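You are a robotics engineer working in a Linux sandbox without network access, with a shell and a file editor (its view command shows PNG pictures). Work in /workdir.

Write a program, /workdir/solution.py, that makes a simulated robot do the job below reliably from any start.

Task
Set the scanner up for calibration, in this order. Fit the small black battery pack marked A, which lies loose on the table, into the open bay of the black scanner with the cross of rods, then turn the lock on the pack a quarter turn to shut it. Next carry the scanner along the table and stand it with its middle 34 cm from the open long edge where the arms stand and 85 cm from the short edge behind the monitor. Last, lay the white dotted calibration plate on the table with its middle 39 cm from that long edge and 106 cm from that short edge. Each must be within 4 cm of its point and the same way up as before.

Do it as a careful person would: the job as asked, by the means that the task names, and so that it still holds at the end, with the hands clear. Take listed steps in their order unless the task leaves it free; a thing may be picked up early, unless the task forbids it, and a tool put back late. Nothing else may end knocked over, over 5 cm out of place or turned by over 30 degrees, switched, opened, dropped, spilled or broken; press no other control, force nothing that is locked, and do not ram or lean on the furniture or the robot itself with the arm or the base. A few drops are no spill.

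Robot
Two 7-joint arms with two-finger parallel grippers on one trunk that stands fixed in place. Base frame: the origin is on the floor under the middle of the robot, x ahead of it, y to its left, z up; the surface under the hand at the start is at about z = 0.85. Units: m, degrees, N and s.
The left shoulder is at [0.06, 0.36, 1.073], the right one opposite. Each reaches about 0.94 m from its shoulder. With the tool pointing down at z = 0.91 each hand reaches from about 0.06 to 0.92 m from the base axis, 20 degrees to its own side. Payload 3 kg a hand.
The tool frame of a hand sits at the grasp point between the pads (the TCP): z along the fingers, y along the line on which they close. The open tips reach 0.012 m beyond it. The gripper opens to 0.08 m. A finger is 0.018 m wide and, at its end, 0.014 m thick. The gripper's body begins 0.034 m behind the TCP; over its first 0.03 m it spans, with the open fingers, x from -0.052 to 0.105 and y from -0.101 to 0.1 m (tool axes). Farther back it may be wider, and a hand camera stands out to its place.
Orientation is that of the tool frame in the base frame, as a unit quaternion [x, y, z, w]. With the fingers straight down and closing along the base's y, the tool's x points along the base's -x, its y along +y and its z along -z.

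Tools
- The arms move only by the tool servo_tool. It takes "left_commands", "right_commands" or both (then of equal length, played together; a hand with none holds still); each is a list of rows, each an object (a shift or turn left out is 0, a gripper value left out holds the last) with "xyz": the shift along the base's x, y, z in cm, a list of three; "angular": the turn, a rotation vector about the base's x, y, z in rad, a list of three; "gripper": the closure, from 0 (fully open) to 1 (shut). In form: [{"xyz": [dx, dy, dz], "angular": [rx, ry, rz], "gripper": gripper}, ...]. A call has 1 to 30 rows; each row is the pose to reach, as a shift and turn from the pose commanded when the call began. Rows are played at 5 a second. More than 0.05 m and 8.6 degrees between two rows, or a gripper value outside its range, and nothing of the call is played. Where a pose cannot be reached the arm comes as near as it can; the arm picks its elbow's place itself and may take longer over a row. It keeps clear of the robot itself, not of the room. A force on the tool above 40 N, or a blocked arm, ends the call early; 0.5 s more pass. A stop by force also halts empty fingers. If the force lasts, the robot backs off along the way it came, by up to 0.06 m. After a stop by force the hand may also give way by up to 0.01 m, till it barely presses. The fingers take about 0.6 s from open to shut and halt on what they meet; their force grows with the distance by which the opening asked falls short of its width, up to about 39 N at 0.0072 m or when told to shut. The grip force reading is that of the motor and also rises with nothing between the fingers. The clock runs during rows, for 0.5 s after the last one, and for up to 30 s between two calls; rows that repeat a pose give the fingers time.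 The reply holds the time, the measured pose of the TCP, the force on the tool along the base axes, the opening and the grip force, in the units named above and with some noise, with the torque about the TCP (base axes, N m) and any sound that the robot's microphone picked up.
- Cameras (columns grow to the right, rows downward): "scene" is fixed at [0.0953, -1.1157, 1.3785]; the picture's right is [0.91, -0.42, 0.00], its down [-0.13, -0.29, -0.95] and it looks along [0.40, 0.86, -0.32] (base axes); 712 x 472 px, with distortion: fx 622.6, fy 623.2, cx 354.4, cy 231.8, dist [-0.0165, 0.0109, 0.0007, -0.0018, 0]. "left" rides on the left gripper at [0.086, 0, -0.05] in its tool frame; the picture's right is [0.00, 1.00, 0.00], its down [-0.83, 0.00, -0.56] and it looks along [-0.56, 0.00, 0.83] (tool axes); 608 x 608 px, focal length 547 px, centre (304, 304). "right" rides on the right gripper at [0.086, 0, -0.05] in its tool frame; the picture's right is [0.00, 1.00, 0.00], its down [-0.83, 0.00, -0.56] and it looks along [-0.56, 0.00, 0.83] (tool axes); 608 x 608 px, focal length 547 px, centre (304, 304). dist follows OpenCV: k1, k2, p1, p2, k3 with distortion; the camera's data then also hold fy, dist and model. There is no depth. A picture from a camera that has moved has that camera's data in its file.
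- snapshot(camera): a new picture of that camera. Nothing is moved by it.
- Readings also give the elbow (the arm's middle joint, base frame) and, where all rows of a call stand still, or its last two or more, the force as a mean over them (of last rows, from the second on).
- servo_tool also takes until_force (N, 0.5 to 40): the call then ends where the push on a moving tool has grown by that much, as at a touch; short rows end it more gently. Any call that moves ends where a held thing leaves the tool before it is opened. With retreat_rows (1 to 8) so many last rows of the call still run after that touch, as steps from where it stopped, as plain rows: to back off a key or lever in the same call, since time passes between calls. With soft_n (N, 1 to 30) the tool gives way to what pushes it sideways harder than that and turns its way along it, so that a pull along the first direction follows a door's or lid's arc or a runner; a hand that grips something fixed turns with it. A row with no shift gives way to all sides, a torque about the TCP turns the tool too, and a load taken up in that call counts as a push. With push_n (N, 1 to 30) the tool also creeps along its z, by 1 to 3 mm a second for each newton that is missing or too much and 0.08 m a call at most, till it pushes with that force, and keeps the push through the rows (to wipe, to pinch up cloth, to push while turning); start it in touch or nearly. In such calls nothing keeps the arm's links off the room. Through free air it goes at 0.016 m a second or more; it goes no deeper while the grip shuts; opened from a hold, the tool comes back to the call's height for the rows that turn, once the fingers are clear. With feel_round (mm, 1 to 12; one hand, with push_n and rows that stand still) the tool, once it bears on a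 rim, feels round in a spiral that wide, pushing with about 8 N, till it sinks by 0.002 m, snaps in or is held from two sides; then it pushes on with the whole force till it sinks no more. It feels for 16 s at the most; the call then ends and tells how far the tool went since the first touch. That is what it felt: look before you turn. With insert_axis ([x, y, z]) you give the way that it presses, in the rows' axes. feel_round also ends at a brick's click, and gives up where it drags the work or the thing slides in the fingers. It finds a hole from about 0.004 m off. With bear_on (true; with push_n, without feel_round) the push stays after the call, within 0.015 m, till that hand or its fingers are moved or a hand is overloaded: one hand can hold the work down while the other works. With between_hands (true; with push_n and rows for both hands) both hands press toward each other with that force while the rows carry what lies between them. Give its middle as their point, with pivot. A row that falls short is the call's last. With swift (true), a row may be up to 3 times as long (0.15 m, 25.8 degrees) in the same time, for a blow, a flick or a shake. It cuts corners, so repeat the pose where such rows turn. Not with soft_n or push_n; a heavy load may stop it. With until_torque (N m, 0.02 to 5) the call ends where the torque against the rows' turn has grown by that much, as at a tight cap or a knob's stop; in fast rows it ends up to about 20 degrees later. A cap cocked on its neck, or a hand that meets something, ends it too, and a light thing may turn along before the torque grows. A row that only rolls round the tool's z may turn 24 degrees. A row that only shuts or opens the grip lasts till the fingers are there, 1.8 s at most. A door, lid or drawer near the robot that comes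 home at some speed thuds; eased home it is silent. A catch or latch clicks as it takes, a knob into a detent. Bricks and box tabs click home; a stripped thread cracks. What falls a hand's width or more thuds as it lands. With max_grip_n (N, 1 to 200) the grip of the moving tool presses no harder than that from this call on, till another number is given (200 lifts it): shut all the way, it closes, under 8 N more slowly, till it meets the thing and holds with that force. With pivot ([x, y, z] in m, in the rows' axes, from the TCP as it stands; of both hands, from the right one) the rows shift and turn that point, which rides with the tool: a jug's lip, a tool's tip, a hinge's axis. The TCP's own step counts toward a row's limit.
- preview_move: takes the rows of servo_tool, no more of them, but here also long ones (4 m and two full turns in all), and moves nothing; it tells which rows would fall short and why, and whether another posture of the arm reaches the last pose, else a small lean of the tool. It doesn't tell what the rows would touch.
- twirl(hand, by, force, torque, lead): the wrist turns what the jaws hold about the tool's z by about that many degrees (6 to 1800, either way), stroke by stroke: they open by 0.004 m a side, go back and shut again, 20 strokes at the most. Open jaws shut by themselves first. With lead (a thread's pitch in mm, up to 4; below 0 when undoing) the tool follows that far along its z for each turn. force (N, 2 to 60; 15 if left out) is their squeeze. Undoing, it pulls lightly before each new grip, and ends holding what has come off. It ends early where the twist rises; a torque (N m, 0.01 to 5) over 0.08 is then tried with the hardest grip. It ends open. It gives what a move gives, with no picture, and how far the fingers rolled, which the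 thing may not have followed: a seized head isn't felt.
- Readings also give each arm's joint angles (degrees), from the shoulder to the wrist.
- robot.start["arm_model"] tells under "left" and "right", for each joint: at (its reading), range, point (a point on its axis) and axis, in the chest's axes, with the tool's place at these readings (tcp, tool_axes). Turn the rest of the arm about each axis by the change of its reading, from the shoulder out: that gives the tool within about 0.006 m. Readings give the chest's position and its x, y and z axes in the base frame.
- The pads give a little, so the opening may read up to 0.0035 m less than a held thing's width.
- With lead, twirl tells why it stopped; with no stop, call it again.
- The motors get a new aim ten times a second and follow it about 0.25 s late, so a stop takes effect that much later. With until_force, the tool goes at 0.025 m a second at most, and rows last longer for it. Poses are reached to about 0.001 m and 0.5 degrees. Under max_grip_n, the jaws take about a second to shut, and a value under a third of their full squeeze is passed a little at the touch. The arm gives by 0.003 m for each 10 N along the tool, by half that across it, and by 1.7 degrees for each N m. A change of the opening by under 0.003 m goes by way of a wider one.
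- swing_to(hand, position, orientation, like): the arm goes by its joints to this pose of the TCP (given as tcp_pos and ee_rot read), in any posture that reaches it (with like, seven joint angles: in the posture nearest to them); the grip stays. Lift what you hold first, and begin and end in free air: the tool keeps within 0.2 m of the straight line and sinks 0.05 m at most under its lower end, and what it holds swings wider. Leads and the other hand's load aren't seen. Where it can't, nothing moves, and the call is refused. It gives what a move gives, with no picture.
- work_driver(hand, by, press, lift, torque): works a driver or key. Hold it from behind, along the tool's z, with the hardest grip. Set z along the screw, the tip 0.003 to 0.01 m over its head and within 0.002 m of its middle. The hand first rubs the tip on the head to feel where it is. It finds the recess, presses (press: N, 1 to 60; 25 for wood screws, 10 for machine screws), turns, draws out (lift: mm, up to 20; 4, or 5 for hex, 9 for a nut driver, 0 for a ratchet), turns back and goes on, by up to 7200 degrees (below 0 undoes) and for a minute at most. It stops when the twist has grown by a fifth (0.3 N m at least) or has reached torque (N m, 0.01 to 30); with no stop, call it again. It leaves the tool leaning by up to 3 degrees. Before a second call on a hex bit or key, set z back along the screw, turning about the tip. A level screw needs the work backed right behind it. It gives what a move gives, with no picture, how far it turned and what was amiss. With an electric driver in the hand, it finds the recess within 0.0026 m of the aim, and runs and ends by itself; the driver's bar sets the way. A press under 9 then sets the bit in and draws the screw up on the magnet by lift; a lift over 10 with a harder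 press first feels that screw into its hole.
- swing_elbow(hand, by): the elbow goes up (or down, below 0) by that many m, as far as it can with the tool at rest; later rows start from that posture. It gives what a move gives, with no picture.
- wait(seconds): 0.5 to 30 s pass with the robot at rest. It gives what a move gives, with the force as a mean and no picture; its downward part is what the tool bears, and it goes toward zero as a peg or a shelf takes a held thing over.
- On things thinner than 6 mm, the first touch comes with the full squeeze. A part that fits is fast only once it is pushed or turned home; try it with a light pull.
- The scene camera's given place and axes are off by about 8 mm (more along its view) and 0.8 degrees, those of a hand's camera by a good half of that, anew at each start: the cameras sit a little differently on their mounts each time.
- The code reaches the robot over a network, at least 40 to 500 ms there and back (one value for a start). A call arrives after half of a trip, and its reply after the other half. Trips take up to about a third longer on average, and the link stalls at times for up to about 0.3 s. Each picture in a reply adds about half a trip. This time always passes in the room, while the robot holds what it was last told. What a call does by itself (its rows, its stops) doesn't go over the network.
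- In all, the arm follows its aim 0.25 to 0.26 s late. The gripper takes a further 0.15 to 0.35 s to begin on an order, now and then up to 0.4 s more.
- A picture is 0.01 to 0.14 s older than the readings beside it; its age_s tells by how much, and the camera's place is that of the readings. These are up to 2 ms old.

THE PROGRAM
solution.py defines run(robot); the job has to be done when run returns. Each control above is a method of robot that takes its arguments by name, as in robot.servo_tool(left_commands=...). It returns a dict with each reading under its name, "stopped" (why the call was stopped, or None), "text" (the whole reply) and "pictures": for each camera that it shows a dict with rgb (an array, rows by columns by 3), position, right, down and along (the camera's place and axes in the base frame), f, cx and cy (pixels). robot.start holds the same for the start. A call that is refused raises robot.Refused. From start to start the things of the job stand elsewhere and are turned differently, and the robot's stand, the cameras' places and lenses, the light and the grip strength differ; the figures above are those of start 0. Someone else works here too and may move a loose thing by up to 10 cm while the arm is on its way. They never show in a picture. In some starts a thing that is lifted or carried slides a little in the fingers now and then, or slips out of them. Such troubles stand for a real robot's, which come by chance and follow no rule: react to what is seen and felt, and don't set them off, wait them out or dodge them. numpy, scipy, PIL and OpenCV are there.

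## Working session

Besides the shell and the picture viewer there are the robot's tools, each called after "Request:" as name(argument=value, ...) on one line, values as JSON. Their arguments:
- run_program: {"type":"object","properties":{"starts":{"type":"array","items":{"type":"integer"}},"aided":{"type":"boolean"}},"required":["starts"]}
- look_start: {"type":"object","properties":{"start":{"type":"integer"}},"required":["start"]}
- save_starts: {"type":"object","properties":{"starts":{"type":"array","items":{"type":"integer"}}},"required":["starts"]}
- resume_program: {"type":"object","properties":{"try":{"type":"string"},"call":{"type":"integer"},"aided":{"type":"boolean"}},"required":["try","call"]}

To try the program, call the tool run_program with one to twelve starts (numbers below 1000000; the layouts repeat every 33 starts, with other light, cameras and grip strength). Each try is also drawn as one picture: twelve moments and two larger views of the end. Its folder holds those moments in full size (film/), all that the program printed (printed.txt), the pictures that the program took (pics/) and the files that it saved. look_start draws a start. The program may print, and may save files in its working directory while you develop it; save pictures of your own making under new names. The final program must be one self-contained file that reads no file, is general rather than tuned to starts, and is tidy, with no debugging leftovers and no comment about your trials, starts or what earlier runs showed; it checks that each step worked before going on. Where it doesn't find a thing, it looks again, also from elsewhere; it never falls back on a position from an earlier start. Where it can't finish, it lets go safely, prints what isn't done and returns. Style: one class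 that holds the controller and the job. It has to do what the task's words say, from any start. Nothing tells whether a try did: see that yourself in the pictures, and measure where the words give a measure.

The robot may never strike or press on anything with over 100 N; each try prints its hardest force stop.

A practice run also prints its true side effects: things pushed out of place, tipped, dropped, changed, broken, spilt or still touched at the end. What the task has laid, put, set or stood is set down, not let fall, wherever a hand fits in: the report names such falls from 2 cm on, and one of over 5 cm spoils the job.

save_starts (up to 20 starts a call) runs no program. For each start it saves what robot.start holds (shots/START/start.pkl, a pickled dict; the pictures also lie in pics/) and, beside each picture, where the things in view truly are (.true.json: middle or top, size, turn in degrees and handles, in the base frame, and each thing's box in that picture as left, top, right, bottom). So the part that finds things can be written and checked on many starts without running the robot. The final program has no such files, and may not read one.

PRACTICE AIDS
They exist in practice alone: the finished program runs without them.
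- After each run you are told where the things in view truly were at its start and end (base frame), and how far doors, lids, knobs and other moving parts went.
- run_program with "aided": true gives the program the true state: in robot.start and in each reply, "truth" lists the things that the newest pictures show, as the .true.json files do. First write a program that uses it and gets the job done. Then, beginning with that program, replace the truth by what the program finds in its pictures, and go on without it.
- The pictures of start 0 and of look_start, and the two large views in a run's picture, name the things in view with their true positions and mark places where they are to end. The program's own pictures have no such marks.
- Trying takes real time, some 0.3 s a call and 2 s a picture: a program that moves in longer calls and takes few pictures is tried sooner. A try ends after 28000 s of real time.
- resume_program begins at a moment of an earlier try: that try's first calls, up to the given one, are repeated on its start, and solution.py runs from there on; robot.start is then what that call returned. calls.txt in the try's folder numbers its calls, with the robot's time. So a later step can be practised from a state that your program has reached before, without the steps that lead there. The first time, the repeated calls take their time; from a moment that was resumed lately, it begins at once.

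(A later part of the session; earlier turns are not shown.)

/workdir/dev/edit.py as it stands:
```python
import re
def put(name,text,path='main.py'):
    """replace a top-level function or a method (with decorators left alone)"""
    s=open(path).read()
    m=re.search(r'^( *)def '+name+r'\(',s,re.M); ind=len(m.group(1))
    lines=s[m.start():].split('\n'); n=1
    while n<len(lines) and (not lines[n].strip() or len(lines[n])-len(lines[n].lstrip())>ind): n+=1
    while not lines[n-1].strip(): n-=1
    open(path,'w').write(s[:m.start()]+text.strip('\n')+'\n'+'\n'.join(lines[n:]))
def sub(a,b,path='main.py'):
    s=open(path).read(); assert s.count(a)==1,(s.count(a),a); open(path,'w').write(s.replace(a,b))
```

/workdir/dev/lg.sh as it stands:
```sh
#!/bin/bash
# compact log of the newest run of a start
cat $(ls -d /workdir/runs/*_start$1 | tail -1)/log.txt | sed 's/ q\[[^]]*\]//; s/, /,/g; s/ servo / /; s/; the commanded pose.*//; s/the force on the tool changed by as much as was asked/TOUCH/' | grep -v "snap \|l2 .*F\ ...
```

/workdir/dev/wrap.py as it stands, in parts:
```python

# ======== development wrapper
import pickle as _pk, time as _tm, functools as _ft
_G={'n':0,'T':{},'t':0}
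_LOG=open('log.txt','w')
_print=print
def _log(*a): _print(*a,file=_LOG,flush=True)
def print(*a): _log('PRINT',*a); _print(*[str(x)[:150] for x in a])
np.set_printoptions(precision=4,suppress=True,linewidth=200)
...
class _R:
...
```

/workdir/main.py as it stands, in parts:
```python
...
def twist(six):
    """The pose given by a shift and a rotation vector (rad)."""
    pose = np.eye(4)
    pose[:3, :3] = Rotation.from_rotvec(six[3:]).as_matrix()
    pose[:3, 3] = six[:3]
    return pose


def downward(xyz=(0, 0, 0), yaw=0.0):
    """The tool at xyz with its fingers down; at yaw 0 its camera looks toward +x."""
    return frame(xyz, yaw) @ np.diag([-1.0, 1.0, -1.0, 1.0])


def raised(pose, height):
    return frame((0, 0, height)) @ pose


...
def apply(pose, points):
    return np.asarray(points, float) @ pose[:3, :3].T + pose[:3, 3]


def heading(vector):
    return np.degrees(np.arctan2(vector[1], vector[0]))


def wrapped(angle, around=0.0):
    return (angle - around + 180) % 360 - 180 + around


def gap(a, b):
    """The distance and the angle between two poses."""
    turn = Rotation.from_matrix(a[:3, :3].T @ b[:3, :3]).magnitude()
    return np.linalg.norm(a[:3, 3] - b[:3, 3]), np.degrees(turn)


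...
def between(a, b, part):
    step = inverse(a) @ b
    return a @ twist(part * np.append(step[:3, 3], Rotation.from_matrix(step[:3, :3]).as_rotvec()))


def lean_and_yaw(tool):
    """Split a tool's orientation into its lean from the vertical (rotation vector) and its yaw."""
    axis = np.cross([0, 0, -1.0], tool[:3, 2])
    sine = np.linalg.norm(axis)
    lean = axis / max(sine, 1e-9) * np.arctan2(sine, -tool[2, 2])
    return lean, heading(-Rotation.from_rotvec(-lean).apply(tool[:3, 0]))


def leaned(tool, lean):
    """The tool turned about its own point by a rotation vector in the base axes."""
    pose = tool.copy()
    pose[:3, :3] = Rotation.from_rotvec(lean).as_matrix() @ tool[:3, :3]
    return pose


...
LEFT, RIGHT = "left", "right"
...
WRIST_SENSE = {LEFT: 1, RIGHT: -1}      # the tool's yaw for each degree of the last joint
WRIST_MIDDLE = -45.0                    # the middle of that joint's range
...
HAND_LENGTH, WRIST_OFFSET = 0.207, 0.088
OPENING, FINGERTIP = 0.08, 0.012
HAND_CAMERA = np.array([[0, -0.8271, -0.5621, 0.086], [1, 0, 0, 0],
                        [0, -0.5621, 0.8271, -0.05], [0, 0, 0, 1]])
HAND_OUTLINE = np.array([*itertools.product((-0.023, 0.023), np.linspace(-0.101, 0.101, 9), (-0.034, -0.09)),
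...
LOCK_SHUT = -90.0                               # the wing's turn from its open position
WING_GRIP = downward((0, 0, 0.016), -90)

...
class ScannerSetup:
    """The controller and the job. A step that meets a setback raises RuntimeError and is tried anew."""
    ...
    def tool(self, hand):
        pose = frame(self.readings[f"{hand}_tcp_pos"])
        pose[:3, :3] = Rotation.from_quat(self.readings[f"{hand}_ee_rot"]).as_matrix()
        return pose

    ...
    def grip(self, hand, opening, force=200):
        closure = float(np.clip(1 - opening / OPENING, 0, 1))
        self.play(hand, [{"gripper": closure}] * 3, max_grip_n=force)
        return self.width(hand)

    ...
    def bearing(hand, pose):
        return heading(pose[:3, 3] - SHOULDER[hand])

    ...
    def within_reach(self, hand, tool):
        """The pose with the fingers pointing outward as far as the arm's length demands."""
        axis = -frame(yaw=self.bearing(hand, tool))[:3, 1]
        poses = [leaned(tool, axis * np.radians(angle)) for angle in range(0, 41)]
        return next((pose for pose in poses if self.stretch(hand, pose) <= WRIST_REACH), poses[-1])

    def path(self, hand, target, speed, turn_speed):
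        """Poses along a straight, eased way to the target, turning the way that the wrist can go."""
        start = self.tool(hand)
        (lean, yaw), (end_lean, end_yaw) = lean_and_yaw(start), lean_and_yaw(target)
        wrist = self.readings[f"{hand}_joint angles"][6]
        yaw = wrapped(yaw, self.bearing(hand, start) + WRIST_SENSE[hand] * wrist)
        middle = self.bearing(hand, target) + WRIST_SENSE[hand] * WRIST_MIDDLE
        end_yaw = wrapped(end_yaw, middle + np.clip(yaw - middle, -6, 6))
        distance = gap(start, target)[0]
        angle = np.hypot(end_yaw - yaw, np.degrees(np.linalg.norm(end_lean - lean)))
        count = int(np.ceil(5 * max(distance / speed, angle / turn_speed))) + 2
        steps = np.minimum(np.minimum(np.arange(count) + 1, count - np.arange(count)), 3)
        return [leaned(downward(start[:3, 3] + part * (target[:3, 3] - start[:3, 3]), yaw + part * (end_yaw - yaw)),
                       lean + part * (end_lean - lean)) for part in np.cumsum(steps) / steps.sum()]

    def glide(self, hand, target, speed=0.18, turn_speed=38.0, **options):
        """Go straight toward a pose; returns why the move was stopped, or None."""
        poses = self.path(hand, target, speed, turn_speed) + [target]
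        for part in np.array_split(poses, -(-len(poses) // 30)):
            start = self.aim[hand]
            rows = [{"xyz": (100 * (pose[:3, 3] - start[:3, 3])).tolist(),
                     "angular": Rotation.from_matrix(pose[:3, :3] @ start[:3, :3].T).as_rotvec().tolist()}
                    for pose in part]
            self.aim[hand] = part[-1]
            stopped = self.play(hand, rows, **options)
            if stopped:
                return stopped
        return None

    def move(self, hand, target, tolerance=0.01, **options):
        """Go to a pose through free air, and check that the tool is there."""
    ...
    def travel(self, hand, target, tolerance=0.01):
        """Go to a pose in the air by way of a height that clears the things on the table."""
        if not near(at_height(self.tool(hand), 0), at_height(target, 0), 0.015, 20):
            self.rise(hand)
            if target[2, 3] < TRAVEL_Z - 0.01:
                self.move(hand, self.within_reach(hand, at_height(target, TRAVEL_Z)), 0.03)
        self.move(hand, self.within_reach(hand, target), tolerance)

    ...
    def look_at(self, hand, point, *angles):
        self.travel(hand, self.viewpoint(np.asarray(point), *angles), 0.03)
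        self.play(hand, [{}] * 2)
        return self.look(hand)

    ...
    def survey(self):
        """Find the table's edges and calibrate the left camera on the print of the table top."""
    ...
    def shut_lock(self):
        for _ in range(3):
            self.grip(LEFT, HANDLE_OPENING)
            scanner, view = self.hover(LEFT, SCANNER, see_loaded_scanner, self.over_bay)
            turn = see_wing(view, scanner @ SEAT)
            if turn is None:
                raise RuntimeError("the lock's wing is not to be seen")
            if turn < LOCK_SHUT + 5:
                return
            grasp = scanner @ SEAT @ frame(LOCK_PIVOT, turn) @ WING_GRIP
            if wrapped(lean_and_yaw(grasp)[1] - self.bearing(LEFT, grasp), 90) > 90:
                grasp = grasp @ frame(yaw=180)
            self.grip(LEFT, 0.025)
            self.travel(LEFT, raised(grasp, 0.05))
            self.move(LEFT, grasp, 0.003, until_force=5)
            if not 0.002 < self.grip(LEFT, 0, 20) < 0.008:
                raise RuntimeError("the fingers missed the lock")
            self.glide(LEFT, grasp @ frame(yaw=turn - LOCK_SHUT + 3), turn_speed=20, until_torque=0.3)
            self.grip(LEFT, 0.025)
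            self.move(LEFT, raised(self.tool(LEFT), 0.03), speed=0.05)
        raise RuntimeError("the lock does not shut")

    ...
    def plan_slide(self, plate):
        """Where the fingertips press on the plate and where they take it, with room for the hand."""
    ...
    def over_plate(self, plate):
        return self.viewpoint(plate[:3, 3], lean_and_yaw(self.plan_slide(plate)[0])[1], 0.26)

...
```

```bash
cd /workdir && f(){ echo "== $1"; bash dev/lg.sh $1 | grep -v "TRUE battery\|see_pack" | grep -m${4:-1} -B$2 -A$3 "PRINT [a-z]*_[a-z]*:" | sed "s/{'until_force': \([0-9]*\)}/u\1/; s/{'max_grip_n': \([0-9]*\)}/g\1/" | cut -c1-135; }; f 6 5 9; f 9 5 9; f 15 5 3; f 16 5 3 2; f 10 7 8; f 11 8 6; echo == 12;  bash dev/lg.sh 12 | grep -m1 -B5 -A3 "left the tool" | cut -c1-140
```

```text
== 6
#70 t=148.2 wait l0 [0.7514,0.3772,0.9767] y-149.0 l11.2 F[-0.05,-0.08,-10.99] Tz0.02 w0.035 {'seconds': 1.0} 
#71 t=150.7 l9 [0.7236,0.3776,0.9763] y-149.0 l11.1 F[0.1,-0.2,-11.5] Tz0.0 w0.035 u6 
      TRUE laser scanner [0.73,0.382,0.968] -59.0 0
#72 t=153.2 l24 [0.725,0.3461,0.9778] y-140.6 l9.9 F[-0.4,-1.3,2.8] Tz0.01 w0.0355 u6 ["stopped in row 9 (left hand): TOUCH
      TRUE laser scanner [0.741,0.365,0.939] -47.0 0
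PRINT carry_scanner: stopped in row 9 (left hand): TOUCH
#73 t=154.7 l16 [0.725,0.3458,0.9776] y-140.1 l10.2 F[0.1,0.1,0.6] Tz-0.01 w0.0003 u8 ["stopped in row 4 (left hand): TOUCH
#74 t=156.6 l3 [0.7245,0.3461,0.9775] y-140.1 l10.2 F[0.32,-0.37,0.55] Tz-0.02 w0.0581 g200 
#75 t=159.4 l5 [0.7241,0.3465,1.0273] y-140.1 l10.1 F[-0.4,0.0,0.2] Tz-0.01 w0.0581 u12 
#76 t=161.1 l5 [0.7237,0.3466,1.0744] y-140.1 l9.7 F[-0.7,0.3,-1.1] Tz-0.01 w0.0581  
#77 t=163.0 l6 [0.8003,0.4073,1.0748] y-148.8 l0.2 F[-0.1,0.2,-0.6] Tz0.0 w0.0581  
   SEE see_loaded_scanner [0.7408 0.3653 0.939 ] yaw -46.5 tilt 0.0 err [-0.2  0.3  0. ] 0.5 (0.5s)
#79 t=165.5 l5 [0.7777,0.3994,1.0753] y-136.5 l0.2 F[0.1,-0.3,-0.3] Tz0.02 w0.0581  
   SEE see_loaded_scanner [0.7407 0.3651 0.939 ] yaw -46.6 tilt 0.0 err [-0.3  0.1  0. ] 0.4 (0.5s)
#81 t=167.9 l5 [0.7348,0.36,1.0568] y-136.5 l10.7 F[0.0,-0.2,0.4] Tz0.0 w0.0581  
== 9
      TRUE laser scanner [0.779,0.354,0.97] 77.0 0
#82 t=164.2 l26 [0.7854,0.2279,0.9759] y-17.8 l10.9 F[1.1,0.2,-11.1] Tz0.01 w0.0349 u6 
      TRUE laser scanner [0.779,0.23,0.969] 72.0 0
#83 t=167.4 l26 [0.7863,0.1732,0.978] y-20.2 l10.9 F[-0.6,-0.2,0.4] Tz0.03 w0.0354 u6 ["stopped in row 13 (left hand): TOUCH
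      TRUE laser scanner [0.781,0.175,0.939] 70.0 0
PRINT carry_scanner: stopped in row 13 (left hand): TOUCH
#84 t=169.2 l16 [0.7864,0.1736,0.9736] y-20.2 l10.8 F[-0.3,-1.3,0.0] Tz0.01 w0.0 u8 ["stopped in row 6 (left hand): TOUCH
#85 t=171.0 l3 [0.7864,0.1736,0.9737] y-20.2 l10.8 F[0.07,0.08,-0.01] Tz0.01 w0.0583 g200 
#86 t=173.9 l5 [0.7868,0.1736,1.0238] y-20.2 l10.8 F[0.1,-0.3,0.5] Tz0.0 w0.0583 u12 
#87 t=175.8 l6 [0.7862,0.1732,1.0753] y-20.2 l10.8 F[-0.5,0.2,0.6] Tz0.01 w0.0583  
#88 t=178.5 l10 [0.6511,0.366,1.0744] y-13.3 l0.4 F[0.2,-0.4,0.5] Tz0.02 w0.0583  
   SEE see_loaded_scanner None (0.4s)
#90 t=181.0 l6 [0.636,0.3528,1.18] y-0.2 l0.2 F[0.4,0.2,0.0] Tz-0.01 w0.0583  
   SEE see_loaded_scanner [0.7806 0.175  0.939 ] yaw 70.7 tilt 0.0 err [-0.4 -0.   0. ] 0.7 (0.9s)
#93 t=185.8 l9 [0.7334,0.1898,1.0738] y-19.2 l0.3 F[-0.2,0.3,-0.1] Tz0.01 w0.0583  
== 15
#70 t=158.9 wait l0 [0.7197,0.33,0.9769] y-127.1 l11.1 F[0.05,0.03,-10.73] Tz0.0 w0.0347 {'seconds': 1.0} 
#71 t=160.7 l5 [0.7251,0.331,0.9771] y-127.2 l11.0 F[-0.1,-0.1,-11.1] Tz0.01 w0.0347 u6 
      TRUE laser scanner [0.73,0.338,0.97] -37.0 0
#72 t=167.5 l28 [0.7308,0.1962,0.9779] y-95.9 l8.0 F[-0.1,-0.2,1.6] Tz-0.03 w0.0353 u6 ["stopped in row 28 (left hand): TOUCH
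      TRUE laser scanner [0.731,0.213,0.939] -5.0 0
PRINT carry_scanner: stopped in row 28 (left hand): TOUCH
#73 t=169.3 l16 [0.7299,0.1966,0.9775] y-95.9 l8.6 F[1.0,-0.2,-0.2] Tz0.06 w0.0 u8 ["stopped in row 4 (left hand): TOUCH
#74 t=171.3 l3 [0.7297,0.1966,0.9779] y-95.8 l7.9 F[-0.02,-0.03,0.51] Tz0.01 w0.0581 g200 
#75 t=174.4 l5 [0.7297,0.1962,1.0289] y-95.8 l7.3 F[-0.1,0.3,0.2] Tz0.0 w0.0581 u12 
== 16
      TRUE laser scanner [0.759,0.362,0.968] -127.0 0
#73 t=174.9 l10 [0.7243,0.3655,0.9768] y143.6 l11.0 F[0.3,-1.2,-9.8] Tz0.04 w0.0353 u6 
      TRUE laser scanner [0.729,0.361,0.969] -126.0 0
#74 t=180.3 l23 [0.7268,0.2668,0.9811] y-175.1 l5.9 F[-0.4,-2.0,3.9] Tz0.09 w0.0354 u6 ["stopped in row 22 (left hand): TOUCH
      TRUE laser scanner [0.753,0.28,0.939] -83.0 0
PRINT carry_scanner: stopped in row 22 (left hand): TOUCH
#75 t=182.0 l17 [0.7274,0.2668,0.9811] y-175.1 l5.9 F[0.1,0.7,1.2] Tz-0.02 w0.0 u8 ["stopped in row 4 (left hand): TOUCH
#76 t=184.1 l3 [0.7265,0.2674,0.9811] y-174.7 l5.9 F[-0.11,0.01,1.83] Tz-0.03 w0.0582 g200 
#77 t=187.3 l5 [0.7259,0.268,1.0314] y-174.7 l5.9 F[-0.6,-0.6,0.3] Tz0.01 w0.0582 u12 
--
#88 t=211.5 wait l0 [0.7458,0.2791,0.977] y-173.1 l11.3 F[0.05,-0.18,-10.72] Tz0.03 w0.0352 {'seconds': 1.0} 
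#89 t=214.0 l8 [0.7218,0.2783,0.9756] y-173.1 l11.3 F[-0.4,-0.5,-10.7] Tz0.01 w0.0352 u6 
      TRUE laser scanner [0.73,0.279,0.967] -83.0 0
#90 t=219.9 l25 [0.727,0.1666,0.981] y-128.0 l5.0 F[0.5,-2.0,4.0] Tz0.04 w0.0353 u6 ["stopped in row 25 (left hand): TOUCH
      TRUE laser scanner [0.738,0.189,0.939] -37.0 0
PRINT carry_scanner: stopped in row 25 (left hand): TOUCH
#91 t=221.7 l17 [0.7268,0.1676,0.9814] y-127.6 l5.3 F[-0.6,-0.3,-0.1] Tz0.0 w0.0001 u8 ["stopped in row 4 (left hand): TOUCH
#92 t=224.0 l3 [0.7259,0.1674,0.9808] y-127.5 l5.5 F[0.4,0.11,1.91] Tz0.02 w0.058 g200 
#93 t=227.2 l5 [0.7251,0.168,1.0295] y-127.5 l5.5 F[-0.7,0.0,0.2] Tz0.01 w0.058 u12 
== 10
   SEE see_wing 0 (0.0s)
#51 t=90.8 l3 [0.7302,0.3273,1.0729] y4.8 l0.2 F[-0.06,0.16,0.25] Tz0.03 w0.0247 g200 
#52 t=92.2 l4 [0.7407,0.3284,1.0509] y4.8 l0.2 F[-0.1,0.1,-0.7] Tz0.04 w0.0247  
#53 t=95.0 l5 [0.7415,0.3278,0.9987] y4.8 l0.2 F[-0.3,0.8,-0.2] Tz0.02 w0.0247 u5 
#54 t=96.4 l4 [0.7421,0.3301,1.0001] y4.8 l0.2 F[-0.4,0.4,0.4] Tz0.04 w0.0247 u5 
#55 t=98.6 l3 [0.7421,0.33,1.0002] y4.8 l0.2 F[0.01,-0.04,0.05] Tz0.02 w0.0144 g20 
      TRUE laser scanner [0.78,0.333,0.939] 95.0 0
PRINT shut_lock: the fingers missed the lock
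#56 t=100.2 l3 [0.7421,0.33,1.0002] y4.8 l0.2 F[0.08,0.1,0.04] Tz0.02 w0.0584 g200 
#57 t=103.0 l5 [0.7415,0.3314,1.0509] y4.8 l0.2 F[-0.9,0.6,0.1] Tz0.01 w0.0584 u12 
#58 t=104.2 l3 [0.7415,0.3313,1.0507] y4.8 l0.2 F[0.06,0.05,-0.32] Tz0.0 w0.0584 g200 
#59 t=105.6 l4 [0.7302,0.3286,1.0753] y4.4 l0.0 F[0.4,0.0,-0.4] Tz0.01 w0.0584  
   SEE see_loaded_scanner [0.7804 0.3329 0.939 ] yaw 94.6 tilt 0.0 err [ 0.4 -0.1  0. ] -0.4 (0.5s)
   SEE see_wing 0 (0.0s)
#61 t=107.9 l3 [0.7302,0.3287,1.0749] y4.4 l0.1 F[0.13,0.06,-0.06] Tz0.01 w0.0253 g200 
#62 t=109.3 l4 [0.742,0.3288,1.0525] y4.4 l0.1 F[-0.8,-0.8,0.2] Tz0.01 w0.0253  
== 11
   SEE see_plate [ 0.5848 -0.279   0.858 ] yaw 39.0 tilt 0.0 err [-0.2  3.   0. ] 0.0 (0.2s)
#101 t=201.1 r3 [0.5349,-0.3915,1.1798] y-0.0 l0.0 F[0.15,0.09,0.04] Tz0.01 w0.0001 g200 
#102 t=203.6 r9 [0.504,-0.3591,1.1097] y45.0 l0.3 F[-0.3,0.0,0.9] Tz0.01 w0.0001  
   SEE see_plate [ 0.585  -0.2806  0.858 ] yaw 39.0 tilt 0.0 err [0.  1.4 0. ] 0.0 (0.2s)
#104 t=206.0 r7 [0.6097,-0.281,1.0738] y45.0 l0.2 F[-0.6,0.3,0.3] Tz0.0 w0.0001  
#105 t=208.3 r8 [0.6098,-0.2793,0.9077] y45.0 l0.2 F[0.2,0.2,0.6] Tz-0.01 w0.0001  
      TRUE calibration plate [0.576,-0.377,0.858] 41.0 0
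#106 t=211.5 r13 [0.6109,-0.2812,0.8708] y45.0 l0.2 F[-0.4,0.0,-0.7] Tz0.03 w0.0001 u4 
PRINT lay_plate: the fingers found no plate
#107 t=212.7 l3 [0.4507,0.3606,1.1758] y0.0 l0.4 F[-0.09,0.05,0.07] Tz-0.01 w0.0581 g200 
#108 t=215.7 r12 [0.6108,-0.2803,1.0741] y45.0 l0.2 F[0.3,0.3,-0.4] Tz0.0 w0.0001  
#109 t=218.2 r9 [0.4642,-0.2805,1.18] y0.1 l0.2 F[0.5,-0.4,0.5] Tz0.02 w0.0001  
   SEE see_plate [ 0.577  -0.3761  0.858 ] yaw 41.0 tilt 0.0 err [1.  0.9 0. ] 0.0 (0.2s)
#112 t=220.9 r3 [0.4643,-0.2805,1.18] y0.1 l0.2 F[0.01,-0.06,0.12] Tz-0.02 w0.0001 g200 
#113 t=223.0 r7 [0.4783,-0.3188,1.1115] y-30.0 l0.1 F[-0.3,0.0,-0.1] Tz-0.01 w0.0001  
== 12
   SEE see_pack [0.5993 0.05   0.865 ] yaw 0.0 tilt 0.0 err [-0.7 -0.   0. ] 0.0 (0.2s)
#32 t=68.9 l4 [0.6004,0.0504,0.9097] y-90.2 l0.1 F[-0.3,0.5,-0.5] Tz-0.03 w0.0698  
#33 t=71.3 l4 [0.5992,0.0501,0.8745] y-90.2 l0.1 F[-0.4,0.4,-0.2] Tz-0.02 w0.0698 {'until_force': 6} 
#34 t=73.6 l3 [0.5994,0.0501,0.8742] y-89.7 l0.2 F[-0.14,0.02,0.24] Tz0.04 w0.0357 {'max_grip_n': 200} 
      TRUE battery pack [0.599,0.05,0.865] 0.0 0
#35 t=76.1 l12 [0.6,0.0509,1.0169] y-89.7 l0.2 F[-0.7,-0.7,0.4] Tz0.0 w0.0  ['stopped in row 9 (left hand): the held thing left the tool
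      TRUE lock 89.9
      TRUE battery pack [0.543,0.053,0.868] 138.0 90
PRINT fit_pack: stopped in row 9 (left hand): the held thing left the tool
```

```bash
cd /workdir && cat > /tmp/e.py <<'EOF'
import sys,re; sys.path.insert(0,'dev')
from edit import *
sub('WING_GRIP = downward((0, 0, 0.016), -90)','WING_GRIP = downward((0, 0, 0.018), -90)')
put('path','''
    def path(self, hand, target, speed, turn_speed):
        """Poses along a straight, eased way to the target, turning the way that the wrist can go."""
        start = self.tool(hand)
        wrist = self.readings[f"{hand}_joint angles"][6]
        yaw = wrapped(yaw_of(start), self.bearing(hand, start) + WRIST_SENSE[hand] * wrist)
        middle = self.bearing(hand, target) + WRIST_SENSE[hand] * WRIST_MIDDLE
        turn = wrapped(yaw_of(target), middle + np.clip(yaw - middle, -6, 6)) - yaw
        unturned = leaned(target, (0, 0, -turn))
        distance, lean = gap(start, unturned)
        count = int(np.ceil(5 * max(distance / speed, np.hypot(turn, lean) / turn_speed))) + 2
        steps = np.minimum(np.minimum(np.arange(count) + 1, count - np.arange(count)), 3)
        return [leaned(between(start, unturned, part), (0, 0, part * turn)) for part in np.cumsum(steps) / steps.sum()]
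''')
put('lean_and_yaw','''
def yaw_of(tool):
    """The yaw that a tool has once its lean from the vertical is taken out."""
    return heading((tool[1, 1] - tool[0, 0], -tool[1, 0] - tool[0, 1]))
''')
sub("Rotation.from_rotvec(lean).as_matrix() @ tool","Rotation.from_rotvec(lean, degrees=True).as_matrix() @ tool")
sub("axis * np.radians(angle)","axis * angle")
sub("lean_and_yaw(grasp)[1]","yaw_of(grasp)")
sub("lean_and_yaw(self.plan_slide(plate)[0])[1]","yaw_of(self.plan_slide(plate)[0])")
sub('''        poses = self.path(hand, target, speed, turn_speed) + [target]
''','''        if "until_force" in options:
            speed = min(speed, TOUCH_SPEED)
        poses = self.path(hand, target, speed, turn_speed) + [target]
''')
sub("OPENING, FINGERTIP = 0.08, 0.012\n","OPENING, FINGERTIP = 0.08, 0.012\nTOUCH_SPEED = 0.025\n")
sub('''# ======== development wrapper
''','''# ======== development wrapper
def lean_and_yaw(tool):
    axis = np.cross([0, 0, -1.0], tool[:3, 2]); sine = np.linalg.norm(axis)
    lean = axis / max(sine, 1e-9) * np.arctan2(sine, -tool[2, 2])
    return lean, heading(-Rotation.from_rotvec(-lean).apply(tool[:3, 0]))
''','dev/wrap.py')
sub("_print(*[str(x)[:150] for x in a])","str(a[0]).split()[0].endswith(':') and _print(*[str(x)[:90] for x in a])",'dev/wrap.py')
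EOF
python /tmp/e.py; python - <<'EOF'
from main import *
for y in (-170,-30,80,150):
    print(y,yaw_of(leaned(downward(yaw=y),(30,-40,0))))
EOF
cat > dev/only.py <<'EOF'

def run(robot):
    job=_G['job']=ScannerSetup(_R(robot)); job.survey()
    rng=np.random.default_rng(int(robot.start['left_tcp_pos'][0]*1e4))
    def shots(tag):
        c=np.array(_G['T']['battery pack']['centre'])
        for yaw,h in ((0,.33),(-90,.25),(90,.25),(-170,.25)):
            job.look_at(LEFT,c+np.append(rng.uniform(-.03,.03,2),0),yaw,h); _log('SHOT',tag,_G['n'],_G['T']['battery pack'])
    def flip(yaw,spot,endyaw):
        c=np.array(_G['T']['battery pack']['centre']); job.grip(LEFT,.08)
        g=downward((c[0],c[1],c[2]+.003),yaw); job.travel(LEFT,raised(g,.05)); job.move(LEFT,g,speed=.05); job.grip(LEFT,0)
        job.move(LEFT,raised(g,.05))
        e=downward(apply(job.table,(*spot,.062)),endyaw)@twist([0,0,0,0,np.radians(85),0])
        job.glide(LEFT,raised(e,.06)); job.glide(LEFT,e,until_force=5); job.grip(LEFT,.08); job.glide(LEFT,raised(e,.1)); job.move(LEFT,downward(e[:3,3]+(0,0,.15),0))
    first=robot.start['left_tcp_pos'][1]>.25
    yaw=-90 if first else 0
    for i,spot in enumerate([(.2,-.75),(.33,-.78),(.33,-.8),(.2,-.8)]):
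        ey=-190
        try: flip(yaw,spot,ey)
        except RuntimeError as e: print('flip:',e); job.grip(LEFT,.08)
        job.look_at(LEFT,apply(job.table,(*spot,0)),0,.33)
        shots(i); yaw=ey
EOF
python - <<'EOF'
from main import *
e=downward((0,0,0),0)@twist([0,0,0,0,np.radians(85),0]); print(e.round(2))
e=downward((0,0,0),0)@twist([0,0,0,0,np.radians(-85),0]); print(e.round(2))
EOF
```

```text
-170 -170.0
-30 -29.999999999999996
80 80.0
150 150.0
[[-0.09  0.   -1.    0.  ]
 [ 0.    1.    0.    0.  ]
 [ 1.    0.   -0.09  0.  ]
 [ 0.    0.    0.    1.  ]]
[[-0.09  0.    1.    0.  ]
 [ 0.    1.    0.    0.  ]
 [-1.    0.   -0.09  0.  ]
 [ 0.    0.    0.    1.  ]]
```

```bash
cd /workdir && wc main.py && sed -n 1,420p main.py
```

```text
  829  4638 39196 main.py
"""Fit and lock the scanner's battery pack, then bring the scanner and the plate to their points.

Poses are 4 x 4 matrices in the base frame; lengths are in m and angles in degrees.
"""
import itertools
from collections import namedtuple

import cv2
import numpy as np
from scipy.ndimage import uniform_filter1d
from scipy.optimize import least_squares
from scipy.spatial import cKDTree
from scipy.spatial.transform import Rotation


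# ---------------------------------------------------------------------------- geometry

def frame(xyz=(0, 0, 0), yaw=0.0, pitch=0.0):
    """The pose at xyz, turned by yaw about z and then by pitch about its own x."""
    pose = np.eye(4)
    pose[:3, :3] = Rotation.from_euler("xz", [pitch, yaw], degrees=True).as_matrix()
    pose[:3, 3] = xyz
    return pose


def twist(six):
    """The pose given by a shift and a rotation vector (rad)."""
    pose = np.eye(4)
    pose[:3, :3] = Rotation.from_rotvec(six[3:]).as_matrix()
    pose[:3, 3] = six[:3]
    return pose


def downward(xyz=(0, 0, 0), yaw=0.0):
    """The tool at xyz with its fingers down; at yaw 0 its camera looks toward +x."""
    return frame(xyz, yaw) @ np.diag([-1.0, 1.0, -1.0, 1.0])


def raised(pose, height):
    return frame((0, 0, height)) @ pose


def at_height(pose, z):
    return raised(pose, z - pose[2, 3])


def apply(pose, points):
    return np.asarray(points, float) @ pose[:3, :3].T + pose[:3, 3]


def heading(vector):
    return np.degrees(np.arctan2(vector[1], vector[0]))


def wrapped(angle, around=0.0):
    return (angle - around + 180) % 360 - 180 + around


def gap(a, b):
    """The distance and the angle between two poses."""
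    turn = Rotation.from_matrix(a[:3, :3].T @ b[:3, :3]).magnitude()
    return np.linalg.norm(a[:3, 3] - b[:3, 3]), np.degrees(turn)


def near(a, b, distance, angle):
    apart, turned = gap(a, b)
    return apart < distance and turned < angle


def between(a, b, part):
    step = inverse(a) @ b
    return a @ twist(part * np.append(step[:3, 3], Rotation.from_matrix(step[:3, :3]).as_rotvec()))


def yaw_of(tool):
    """The yaw that a tool has once its lean from the vertical is taken out."""
    return heading((tool[1, 1] - tool[0, 0], -tool[1, 0] - tool[0, 1]))


def leaned(tool, lean):
    """The tool turned about its own point by a rotation vector in the base axes."""
    pose = tool.copy()
    pose[:3, :3] = Rotation.from_rotvec(lean, degrees=True).as_matrix() @ tool[:3, :3]
    return pose


def clearance(points, blocks):
    """The least distance from the points to blocks that stand on the table."""
    return min(np.linalg.norm(np.maximum(np.abs(apply(inverse(pose), points)) - (width / 2, length / 2, height), 0),
                              axis=1).min() for pose, (width, length, height) in blocks)


def placed(blocks, origin):
    return [(origin @ pose, size) for pose, size in blocks]


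inverse = np.linalg.inv

# ---------------------------------------------------------------------------- the robot

LEFT, RIGHT = "left", "right"
SHOULDER = {LEFT: np.array([0.06, 0.36, 1.073]), RIGHT: np.array([0.06, -0.36, 1.073])}
WRIST_SENSE = {LEFT: 1, RIGHT: -1}      # the tool's yaw for each degree of the last joint
WRIST_MIDDLE = -45.0                    # the middle of that joint's range
WRIST_REACH = 0.705                     # from shoulder to wrist, short of a stretched arm
HAND_LENGTH, WRIST_OFFSET = 0.207, 0.088
OPENING, FINGERTIP = 0.08, 0.012
TOUCH_SPEED = 0.025
HAND_CAMERA = np.array([[0, -0.8271, -0.5621, 0.086], [1, 0, 0, 0],
                        [0, -0.5621, 0.8271, -0.05], [0, 0, 0, 1]])
HAND_OUTLINE = np.array([*itertools.product((-0.023, 0.023), np.linspace(-0.101, 0.101, 9), (-0.034, -0.09)),
                         *itertools.product((-0.052, 0.076, 0.112), (-0.018, 0.018), (-0.045, -0.085))])

# ---------------------------------------------------------------------------- the things

# Table frame: its origin is on the table top, where the two edges of the task meet;
# x runs in from the long edge and -y runs in from the short edge.
TABLE_Z = 0.85
SCANNER_POINT, PLATE_POINT = (0.34, -0.85, 0), (0.39, -1.06, 0)
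BANNER_FAR_SIDE, BANNER_END = 0.295, -0.327     # the white banner printed on the table top
TRAVEL_Z = TABLE_Z + 0.225                      # a hand with the pack passes over everything
FIXTURES = [(frame((0.58, -0.805, 0), -2), (0.132, 0.704, 0.045)),      # the rail's flanges
            (frame((0.58, -0.805, 0), -2), (0.09, 0.704, 0.137)),       # the rail
            (frame((0.42, -1.5, 0)), (0.26, 0.3, 0.07)),                # the console
            (frame((0.62, -1.34, 0)), (0.14, 0.12, 0.25)),              # the height gauge
            (frame((0.25, -0.09, 0)), (0.37, 0.11, 0.67)),              # the monitor
            (frame((0.5, -0.9, 0)), (1.0, 1.8, 0.016))]                 # the table top with the plate

# Pack frame: its origin is the middle of the underside, +y is the end with the contacts.
PACK_SIZE = np.array([0.036, 0.05, 0.03])
PACK_GRIP = downward((0, 0, 0.024), -90)
LOCK_PIVOT = (0, -0.011, 0.03)
LOCK_SHUT = -90.0                               # the wing's turn from its open position
WING_GRIP = downward((0, 0, 0.018), -90)

# Scanner frame: its origin is on the table under its middle, +y runs from the rods to the bay.
SEAT = frame((0, 0.0508, 0.106))                # the pack's pose when it is home
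HANDLE_GRIP = frame((0, -0.0075, 0.097), pitch=-11) @ downward(yaw=-90)
HANDLE_WIDTH, HANDLE_OPENING = 0.035, 0.058
CARRY_HEIGHT = 0.03
SCANNER_BULK = [(frame((0, 0.018, 0)), (0.08, 0.128, 0.15)), (frame((0, -0.063, 0)), (0.176, 0.02, 0.102)),
                (frame((0, -0.063, 0)), (0.02, 0.02, 0.18))]

# Plate frame: its origin is the middle of the dotted face.
PLATE_Z = TABLE_Z + 0.016
PLATE_DOTS = np.array([[(0.0131 * column, 0.0135 * row - 0.027, 0) for column in range(-4, 5)] for row in range(6)])
PLATE_TITLE = frame((0, -0.043, 0))

# For each thing, the height of its marks and the spots of the table at which to look for it.
PACK, SCANNER, PLATE = "pack", "scanner", "plate"
SEARCH = {PACK: (0.03, [(0.24, -0.7), (0.24, -0.45), (0.42, -0.7), (0.42, -0.4), (0.3, -0.95)]),
          SCANNER: (0.1, [(0.36, -0.43), (0.25, -0.4), (0.36, -0.62), (0.34, -0.82)]),
          PLATE: (0.016, [(0.32, -1.17), (0.2, -1.2), (0.43, -1.17), (0.25, -1.0), (0.25, -1.35)])}

# ---------------------------------------------------------------------------- vision

View = namedtuple("View", "layers pose matrix")
Mark = namedtuple("Mark", "pose layer image scale")


def box(x, y, width, height):
    return [(x + a * width / 2, y + b * height / 2) for a, b in ((-1, -1), (1, -1), (1, 1), (-1, 1))]


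def disc(x, y, radius):
    return [(x + radius * np.cos(a), y + radius * np.sin(a)) for a in np.linspace(0, 2 * np.pi, 32)]


def draw_mark(pose, layer, size, light, dark=(), scale=0.25):
    """A flat pattern on a thing, drawn from polygons. Size, polygons and scale are in mm."""
    fine = 8
    pixels = np.round(np.array(size) / scale).astype(int)
    image = np.zeros(pixels[::-1] * fine, np.float32)
    for value, polygons in ((1, light), (0, dark)):
        for polygon in polygons:
            corners = (np.array(polygon) / scale + pixels / 2) * fine - 0.5
            cv2.fillPoly(image, [np.round(corners).astype(np.int32)], value)
    return Mark(pose, layer, cv2.resize(image, tuple(pixels), interpolation=cv2.INTER_AREA), scale / 1000)


LETTER = draw_mark(
    frame((0, 0.0075, 0.03)), "grey", (18, 18),
    [[(-5.9, -6), (-1.4, 6), (1.4, 6), (5.9, -6), (3.4, -6), (2.3, -2.9), (-2.3, -2.9), (-3.4, -6)]],
    [[(-1.7, -1), (1.7, -1), (0, 4.1)]])
NOTCH = draw_mark(frame((0, 0.025, 0.005), 180, 90), "grey", (18, 6), [box(0, 0, 12, 2.2)])
BAND = draw_mark(
    frame((0, 0.025, 0.0214), 180, 90), "grey", (32, 7),
    [[(-16, 0.9), (-14.2, -0.8), (14.2, -0.8), (16, 0.9), (16, 2.5), (14.2, 0.8), (-14.2, 0.8), (-16, 2.5)]])
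STRIPE = draw_mark(frame((0, 0.006, 0.012)), "grey", (4, 8), [box(0, 0, 1.2, 6)])
CONTACTS = draw_mark(frame((0, 0.0672, 0.1055)), "light", (28, 12), [box(x, 0, 3, 7) for x in (-8, 0, 8)])
SHADED_CONTACTS = CONTACTS._replace(layer="gold")
ROD_DOTS = [draw_mark(frame((x, -0.0632, 0.1005)), "grey", (14, 8), [disc(0, 0, 4.7)])
            for x in (-0.079, 0.079)]
PLATE_DOT = draw_mark(frame(), "grey", (13.6, 13.6), [box(0, 0, 14, 14)], [disc(0, 0, 2.6)], scale=0.8)


def make_view(picture, mount):
    """A picture's layers (grey, and how golden) with the pose of the camera that took it."""
    red, green, blue = np.moveaxis(picture["rgb"].astype(np.float32), 2, 0)
    pose = np.eye(4)
    pose[:3] = np.column_stack([picture[key] for key in ("right", "down", "along", "position")])
    matrix = np.array([[picture["f"], 0, picture["cx"] - 0.5], [0, picture["f"], picture["cy"] - 0.5], [0, 0, 1]])
    grey = (green + blue) / 2
    layers = {"grey": grey, "light": np.maximum(red, grey), "gold": np.maximum(np.minimum(red, green) - blue, 0)}
    return View(layers, pose @ mount, matrix)


def project(view, points):
    pixels = apply(inverse(view.pose), points) @ view.matrix.T
    return pixels[..., :2] / np.maximum(pixels[..., 2:], 1e-6)


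def on_level(view, pixels, z):
    """Where the rays through these pixels meet the level z."""
    pixels = np.atleast_2d(pixels)
    rays = np.column_stack([pixels, np.ones(len(pixels))]) @ inverse(view.matrix).T @ view.pose[:3, :3].T
    return view.pose[:3, 3] + rays * (z - view.pose[2, 3]) / np.minimum(rays[:, 2:], -1e-3)


def plane_map(plane, size, scale):
    """The 4 x 3 matrix from a pixel of a flattened picture to its point in the base frame."""
    return plane @ np.array([[scale, 0, -scale * (size[0] - 1) / 2], [0, scale, -scale * (size[1] - 1) / 2],
                             [0, 0, 0], [0, 0, 1]])


def flatten(view, layer, plane, size, scale, border=cv2.BORDER_REPLICATE):
    """The picture as it lies on the xy plane of a pose, centred on its origin."""
    warp = view.matrix @ (inverse(view.pose) @ plane_map(plane, size, scale))[:3]
    return cv2.warpPerspective(view.layers[layer], warp, (int(size[0]), int(size[1])),
                               flags=cv2.INTER_LINEAR | cv2.WARP_INVERSE_MAP, borderMode=border,
                               borderValue=np.nan)


def blurred(image, sigma):
    return cv2.GaussianBlur(image, (0, 0), sigma)


def normalised(image, noise=0.0):
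    image = image - image.mean()
    return image / np.sqrt(np.sum(image ** 2) + image.size * noise ** 2 + 1e-9)


def correlate(image, pattern, noise=2.0):
    """The normalised correlation of a pattern with an image, for each place of the pattern."""
    ones = np.ones_like(pattern)
    total = cv2.matchTemplate(image, ones, cv2.TM_CCORR)
    spread = cv2.matchTemplate(image * image, ones, cv2.TM_CCORR) - total ** 2 / ones.size
    products = cv2.matchTemplate(image, normalised(pattern), cv2.TM_CCORR)
    return products / np.sqrt(np.maximum(spread, 0) + ones.size * noise ** 2)


def search(view, mark, guess, radius, turns=(0,)):
    """Shift and turn a thing in the plane of its mark till the mark fits: (score, pose)."""
    scale = 2 * mark.scale
    pattern = blurred(cv2.resize(mark.image, None, fx=0.5, fy=0.5, interpolation=cv2.INTER_AREA), 0.9)
    size = np.array(pattern.shape[::-1]) + 2 * int(radius / scale)
    found = []
    for turn in turns:
        plane = guess @ mark.pose @ frame(yaw=turn)
        scores = correlate(blurred(flatten(view, mark.layer, plane, size, scale), 0.7), pattern)
        _, score, _, corner = cv2.minMaxLoc(scores)
        shift = corner - (np.array(scores.shape[::-1]) - 1) / 2
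        found.append((score, plane @ frame((*shift * scale, 0)) @ inverse(mark.pose)))
    return max(found, key=lambda item: item[0])


def search_level(view, mark, z, turns=range(0, 360, 10)):
    """Search a whole picture for a thing that stands upright on the level z: (score, pose)."""
    level = z + mark.pose[2, 3]
    middle = on_level(view, view.matrix[:2, 2], level)[0]
    radius = min(0.3, 0.9 * (view.pose[2, 3] - level))
    return search(view, mark, frame((*middle[:2], z)), radius, turns)


def misfit(view, mark, pose, sigma=1.6):
    """The difference between a mark and what the picture shows where it should be."""
    seen = flatten(view, mark.layer, pose @ mark.pose, mark.image.shape[::-1], mark.scale)
    return (normalised(blurred(seen, sigma)) - normalised(blurred(mark.image, sigma))).ravel()


def likeness(view, mark, pose):
    return 1 - np.sum(misfit(view, mark, pose) ** 2) / 2


def refine(view, marks, pose, free=(0, 1, 5)):
    """Fit a thing's pose to its marks; free names the shifts (0 to 2) and turns (3 to 5) to fit."""
    centre = frame(marks[0].pose[:3, 3])
    units = np.array([1e-3] * 3 + [1e-2] * 3)

    def moved(values):
        six = np.zeros(6)
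        six[list(free)] = values
        return pose @ centre @ twist(six * units) @ inverse(centre)

    def residual(values, sigma):
        return np.concatenate([misfit(view, mark, moved(values), sigma) for mark in marks])

    def slopes(values, sigma):
        return np.column_stack([(residual(values + step, sigma) - residual(values - step, sigma)) / 0.3
                                for step in 0.15 * np.eye(len(free))])

    values = np.zeros(len(free))
    for sigma in (4.0, 1.6):
        values = least_squares(residual, values, slopes, args=(sigma,), max_nfev=15, ftol=1e-4).x
    return moved(values)


def fit_rods(view, anchor, scanner):
    """Turn the scanner about a mark already found till the dots on its rods fit too, or None."""
    turned = [scanner @ anchor.pose @ frame(yaw=turn) @ inverse(anchor.pose) for turn in np.arange(-9, 9.1, 0.75)]
    scanner = max(turned, key=lambda pose: sum(search(view, dot, pose, 0.0015)[0] for dot in ROD_DOTS))
    dots = [dot for dot in ROD_DOTS if search(view, dot, scanner, 0.003)[0] > 0.7]
    return (len(dots), refine(view, [anchor] + dots, scanner)) if dots else (0, None)


def see_empty_scanner(view):
    score, scanner = search_level(view, CONTACTS, TABLE_Z, range(0, 180, 6))
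    if score < 0.8:
        return None
    scanner = refine(view, [CONTACTS], scanner)
    reverse = scanner @ CONTACTS.pose @ frame(yaw=180) @ inverse(CONTACTS.pose)
    return max((fit_rods(view, CONTACTS, pose) for pose in (scanner, reverse)), key=lambda item: item[0])[1]


def see_pack(view, z=TABLE_Z):
    score, pack = search_level(view, LETTER, z)
    if score < 0.7:
        return None
    pack = refine(view, [LETTER], pack)
    return pack if likeness(view, LETTER, pack) > 0.8 else None


def see_loaded_scanner(view):
    pack = see_pack(view, TABLE_Z + SEAT[2, 3])
    if pack is None:
        return None
    return fit_rods(view, LETTER._replace(pose=SEAT @ LETTER.pose), pack @ inverse(SEAT))[1]


def see_scanner(view):
    scanner = see_empty_scanner(view)
    return see_loaded_scanner(view) if scanner is None else scanner


def see_held_pack(view, guess):
    """The pack between the fingers, where it may have slid and tipped since the guess."""
    _, pack = search(view, NOTCH, guess, 0.011, (-4, 0, 4))
    pivot = frame(NOTCH.pose[:3, 3])
    ray = (pack @ pivot)[:3, 3] - view.pose[:3, 3]
    poses = [frame(ray * farther) @ pack @ pivot @ frame(pitch=pitch) @ inverse(pivot)
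             for farther in np.linspace(-0.1, 0.14, 13) for pitch in range(-24, 25, 2)]
    pack = max(poses, key=lambda pose: likeness(view, NOTCH, pose) + likeness(view, BAND, pose))
    pack = refine(view, [NOTCH, BAND], pack, free=(0, 1, 2, 3))
    return pack if min(likeness(view, mark, pack) for mark in (NOTCH, BAND)) > 0.7 else None


def see_wing(view, pack):
    """The turn of the lock's wing from its open position, or None."""
    score, turn = max((search(view, STRIPE, pack @ frame(LOCK_PIVOT, turn), 0.001)[0], turn)
                      for turn in range(-110, 21, 2))
    return turn if score > 0.6 else None


def see_plate(view):
    """The plate, from the lattice of its dots, of which every row and column has to show; or None."""
    size, scale = 900, PLATE_DOT.scale
    plane = frame(on_level(view, view.matrix[:2, 2], PLATE_Z)[0])
    scores = correlate(blurred(flatten(view, "grey", plane, (size, size), scale), 0.7), blurred(PLATE_DOT.image, 0.9))
    rows, columns = np.nonzero((scores > 0.75) & (scores == cv2.dilate(scores, np.ones((9, 9), np.uint8))))
    dots = np.column_stack([columns, rows, np.ones(len(rows))]) @ plane_map(plane, scores.shape, scale)[:3].T
    if len(dots) < 30:
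        return None
    tree, found = cKDTree(dots), []
    for yaw in range(180):
        lattice = apply(frame(yaw=yaw), PLATE_DOTS)
        middles = dots - lattice[2, 4]
        apart = tree.query(middles[:, None, None] + lattice)[0]
        fits = np.exp(-(apart / 0.004) ** 2).sum(axis=(1, 2))
        found.append((fits.max(), frame(middles[fits.argmax()], yaw), apart[fits.argmax()] < 0.004))
    _, plate, shown = max(found, key=lambda item: item[0])
    if shown.sum() < 30 or not (shown.any(axis=0).all() and shown.any(axis=1).all()):
        return None
    reverse = plate @ frame(2 * PLATE_DOTS.mean(axis=(0, 1)), 180)
    titles = [flatten(view, "grey", pose @ PLATE_TITLE, (90, 5), scale) for pose in (plate, reverse)]
    strokes = [np.median(np.abs(np.diff(title))) for title in titles]
    return plate if strokes[0] > strokes[1] else reverse


def see_table(view):
    """The table's frame, from the far side and the end of its white banner, or None."""
    size, scale = 400, 0.002
    middle = on_level(view, view.matrix[:2, 2], TABLE_Z)[0]
    level = np.percentile(view.layers["grey"], 92)

    def border(white, dark):
        """The length and the column of the longest border with broad white before it and dark after."""
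        before = uniform_filter1d(white * 1.0, 75, origin=37, mode="constant")
        lengths = ((before > 0.5) & np.roll(white, 1, 1) & np.roll(white, 8, 1)
                   & np.roll(dark, -1, 1) & np.roll(dark, -12, 1)).sum(axis=0) * scale
        lengths = np.convolve(lengths, [0.25, 0.5, 0.25], "same")
        return lengths.max(), lengths.argmax()

    found = []
    for yaw in np.arange(-20, 20.1, 0.25):
        image = flatten(view, "light", frame(middle, yaw), (size, size), scale, cv2.BORDER_CONSTANT)
        white, dark = image > 0.65 * level, image < 0.55 * level
        length, column = border(white, dark)
        band = slice(max(column - 100, 0), column + 1)
        breadth, row = border(white[:, band].T, dark[:, band].T)
        found.append((length + breadth, breadth, yaw, column, row))
    total, breadth, yaw, *corner = max(found)
    if total < 0.18 or breadth < 0.04:
        return None
    offset = (np.array(corner) - (size - 1) / 2) * scale - (BANNER_FAR_SIDE, BANNER_END)
    return frame(middle, yaw) @ frame((*offset, 0))


def match_print(first, second, plane, radius):
    """Pixels of two views that show the same corners of the print on the table."""
    size, scale, half = (700, 900), 0.0005, 20
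```

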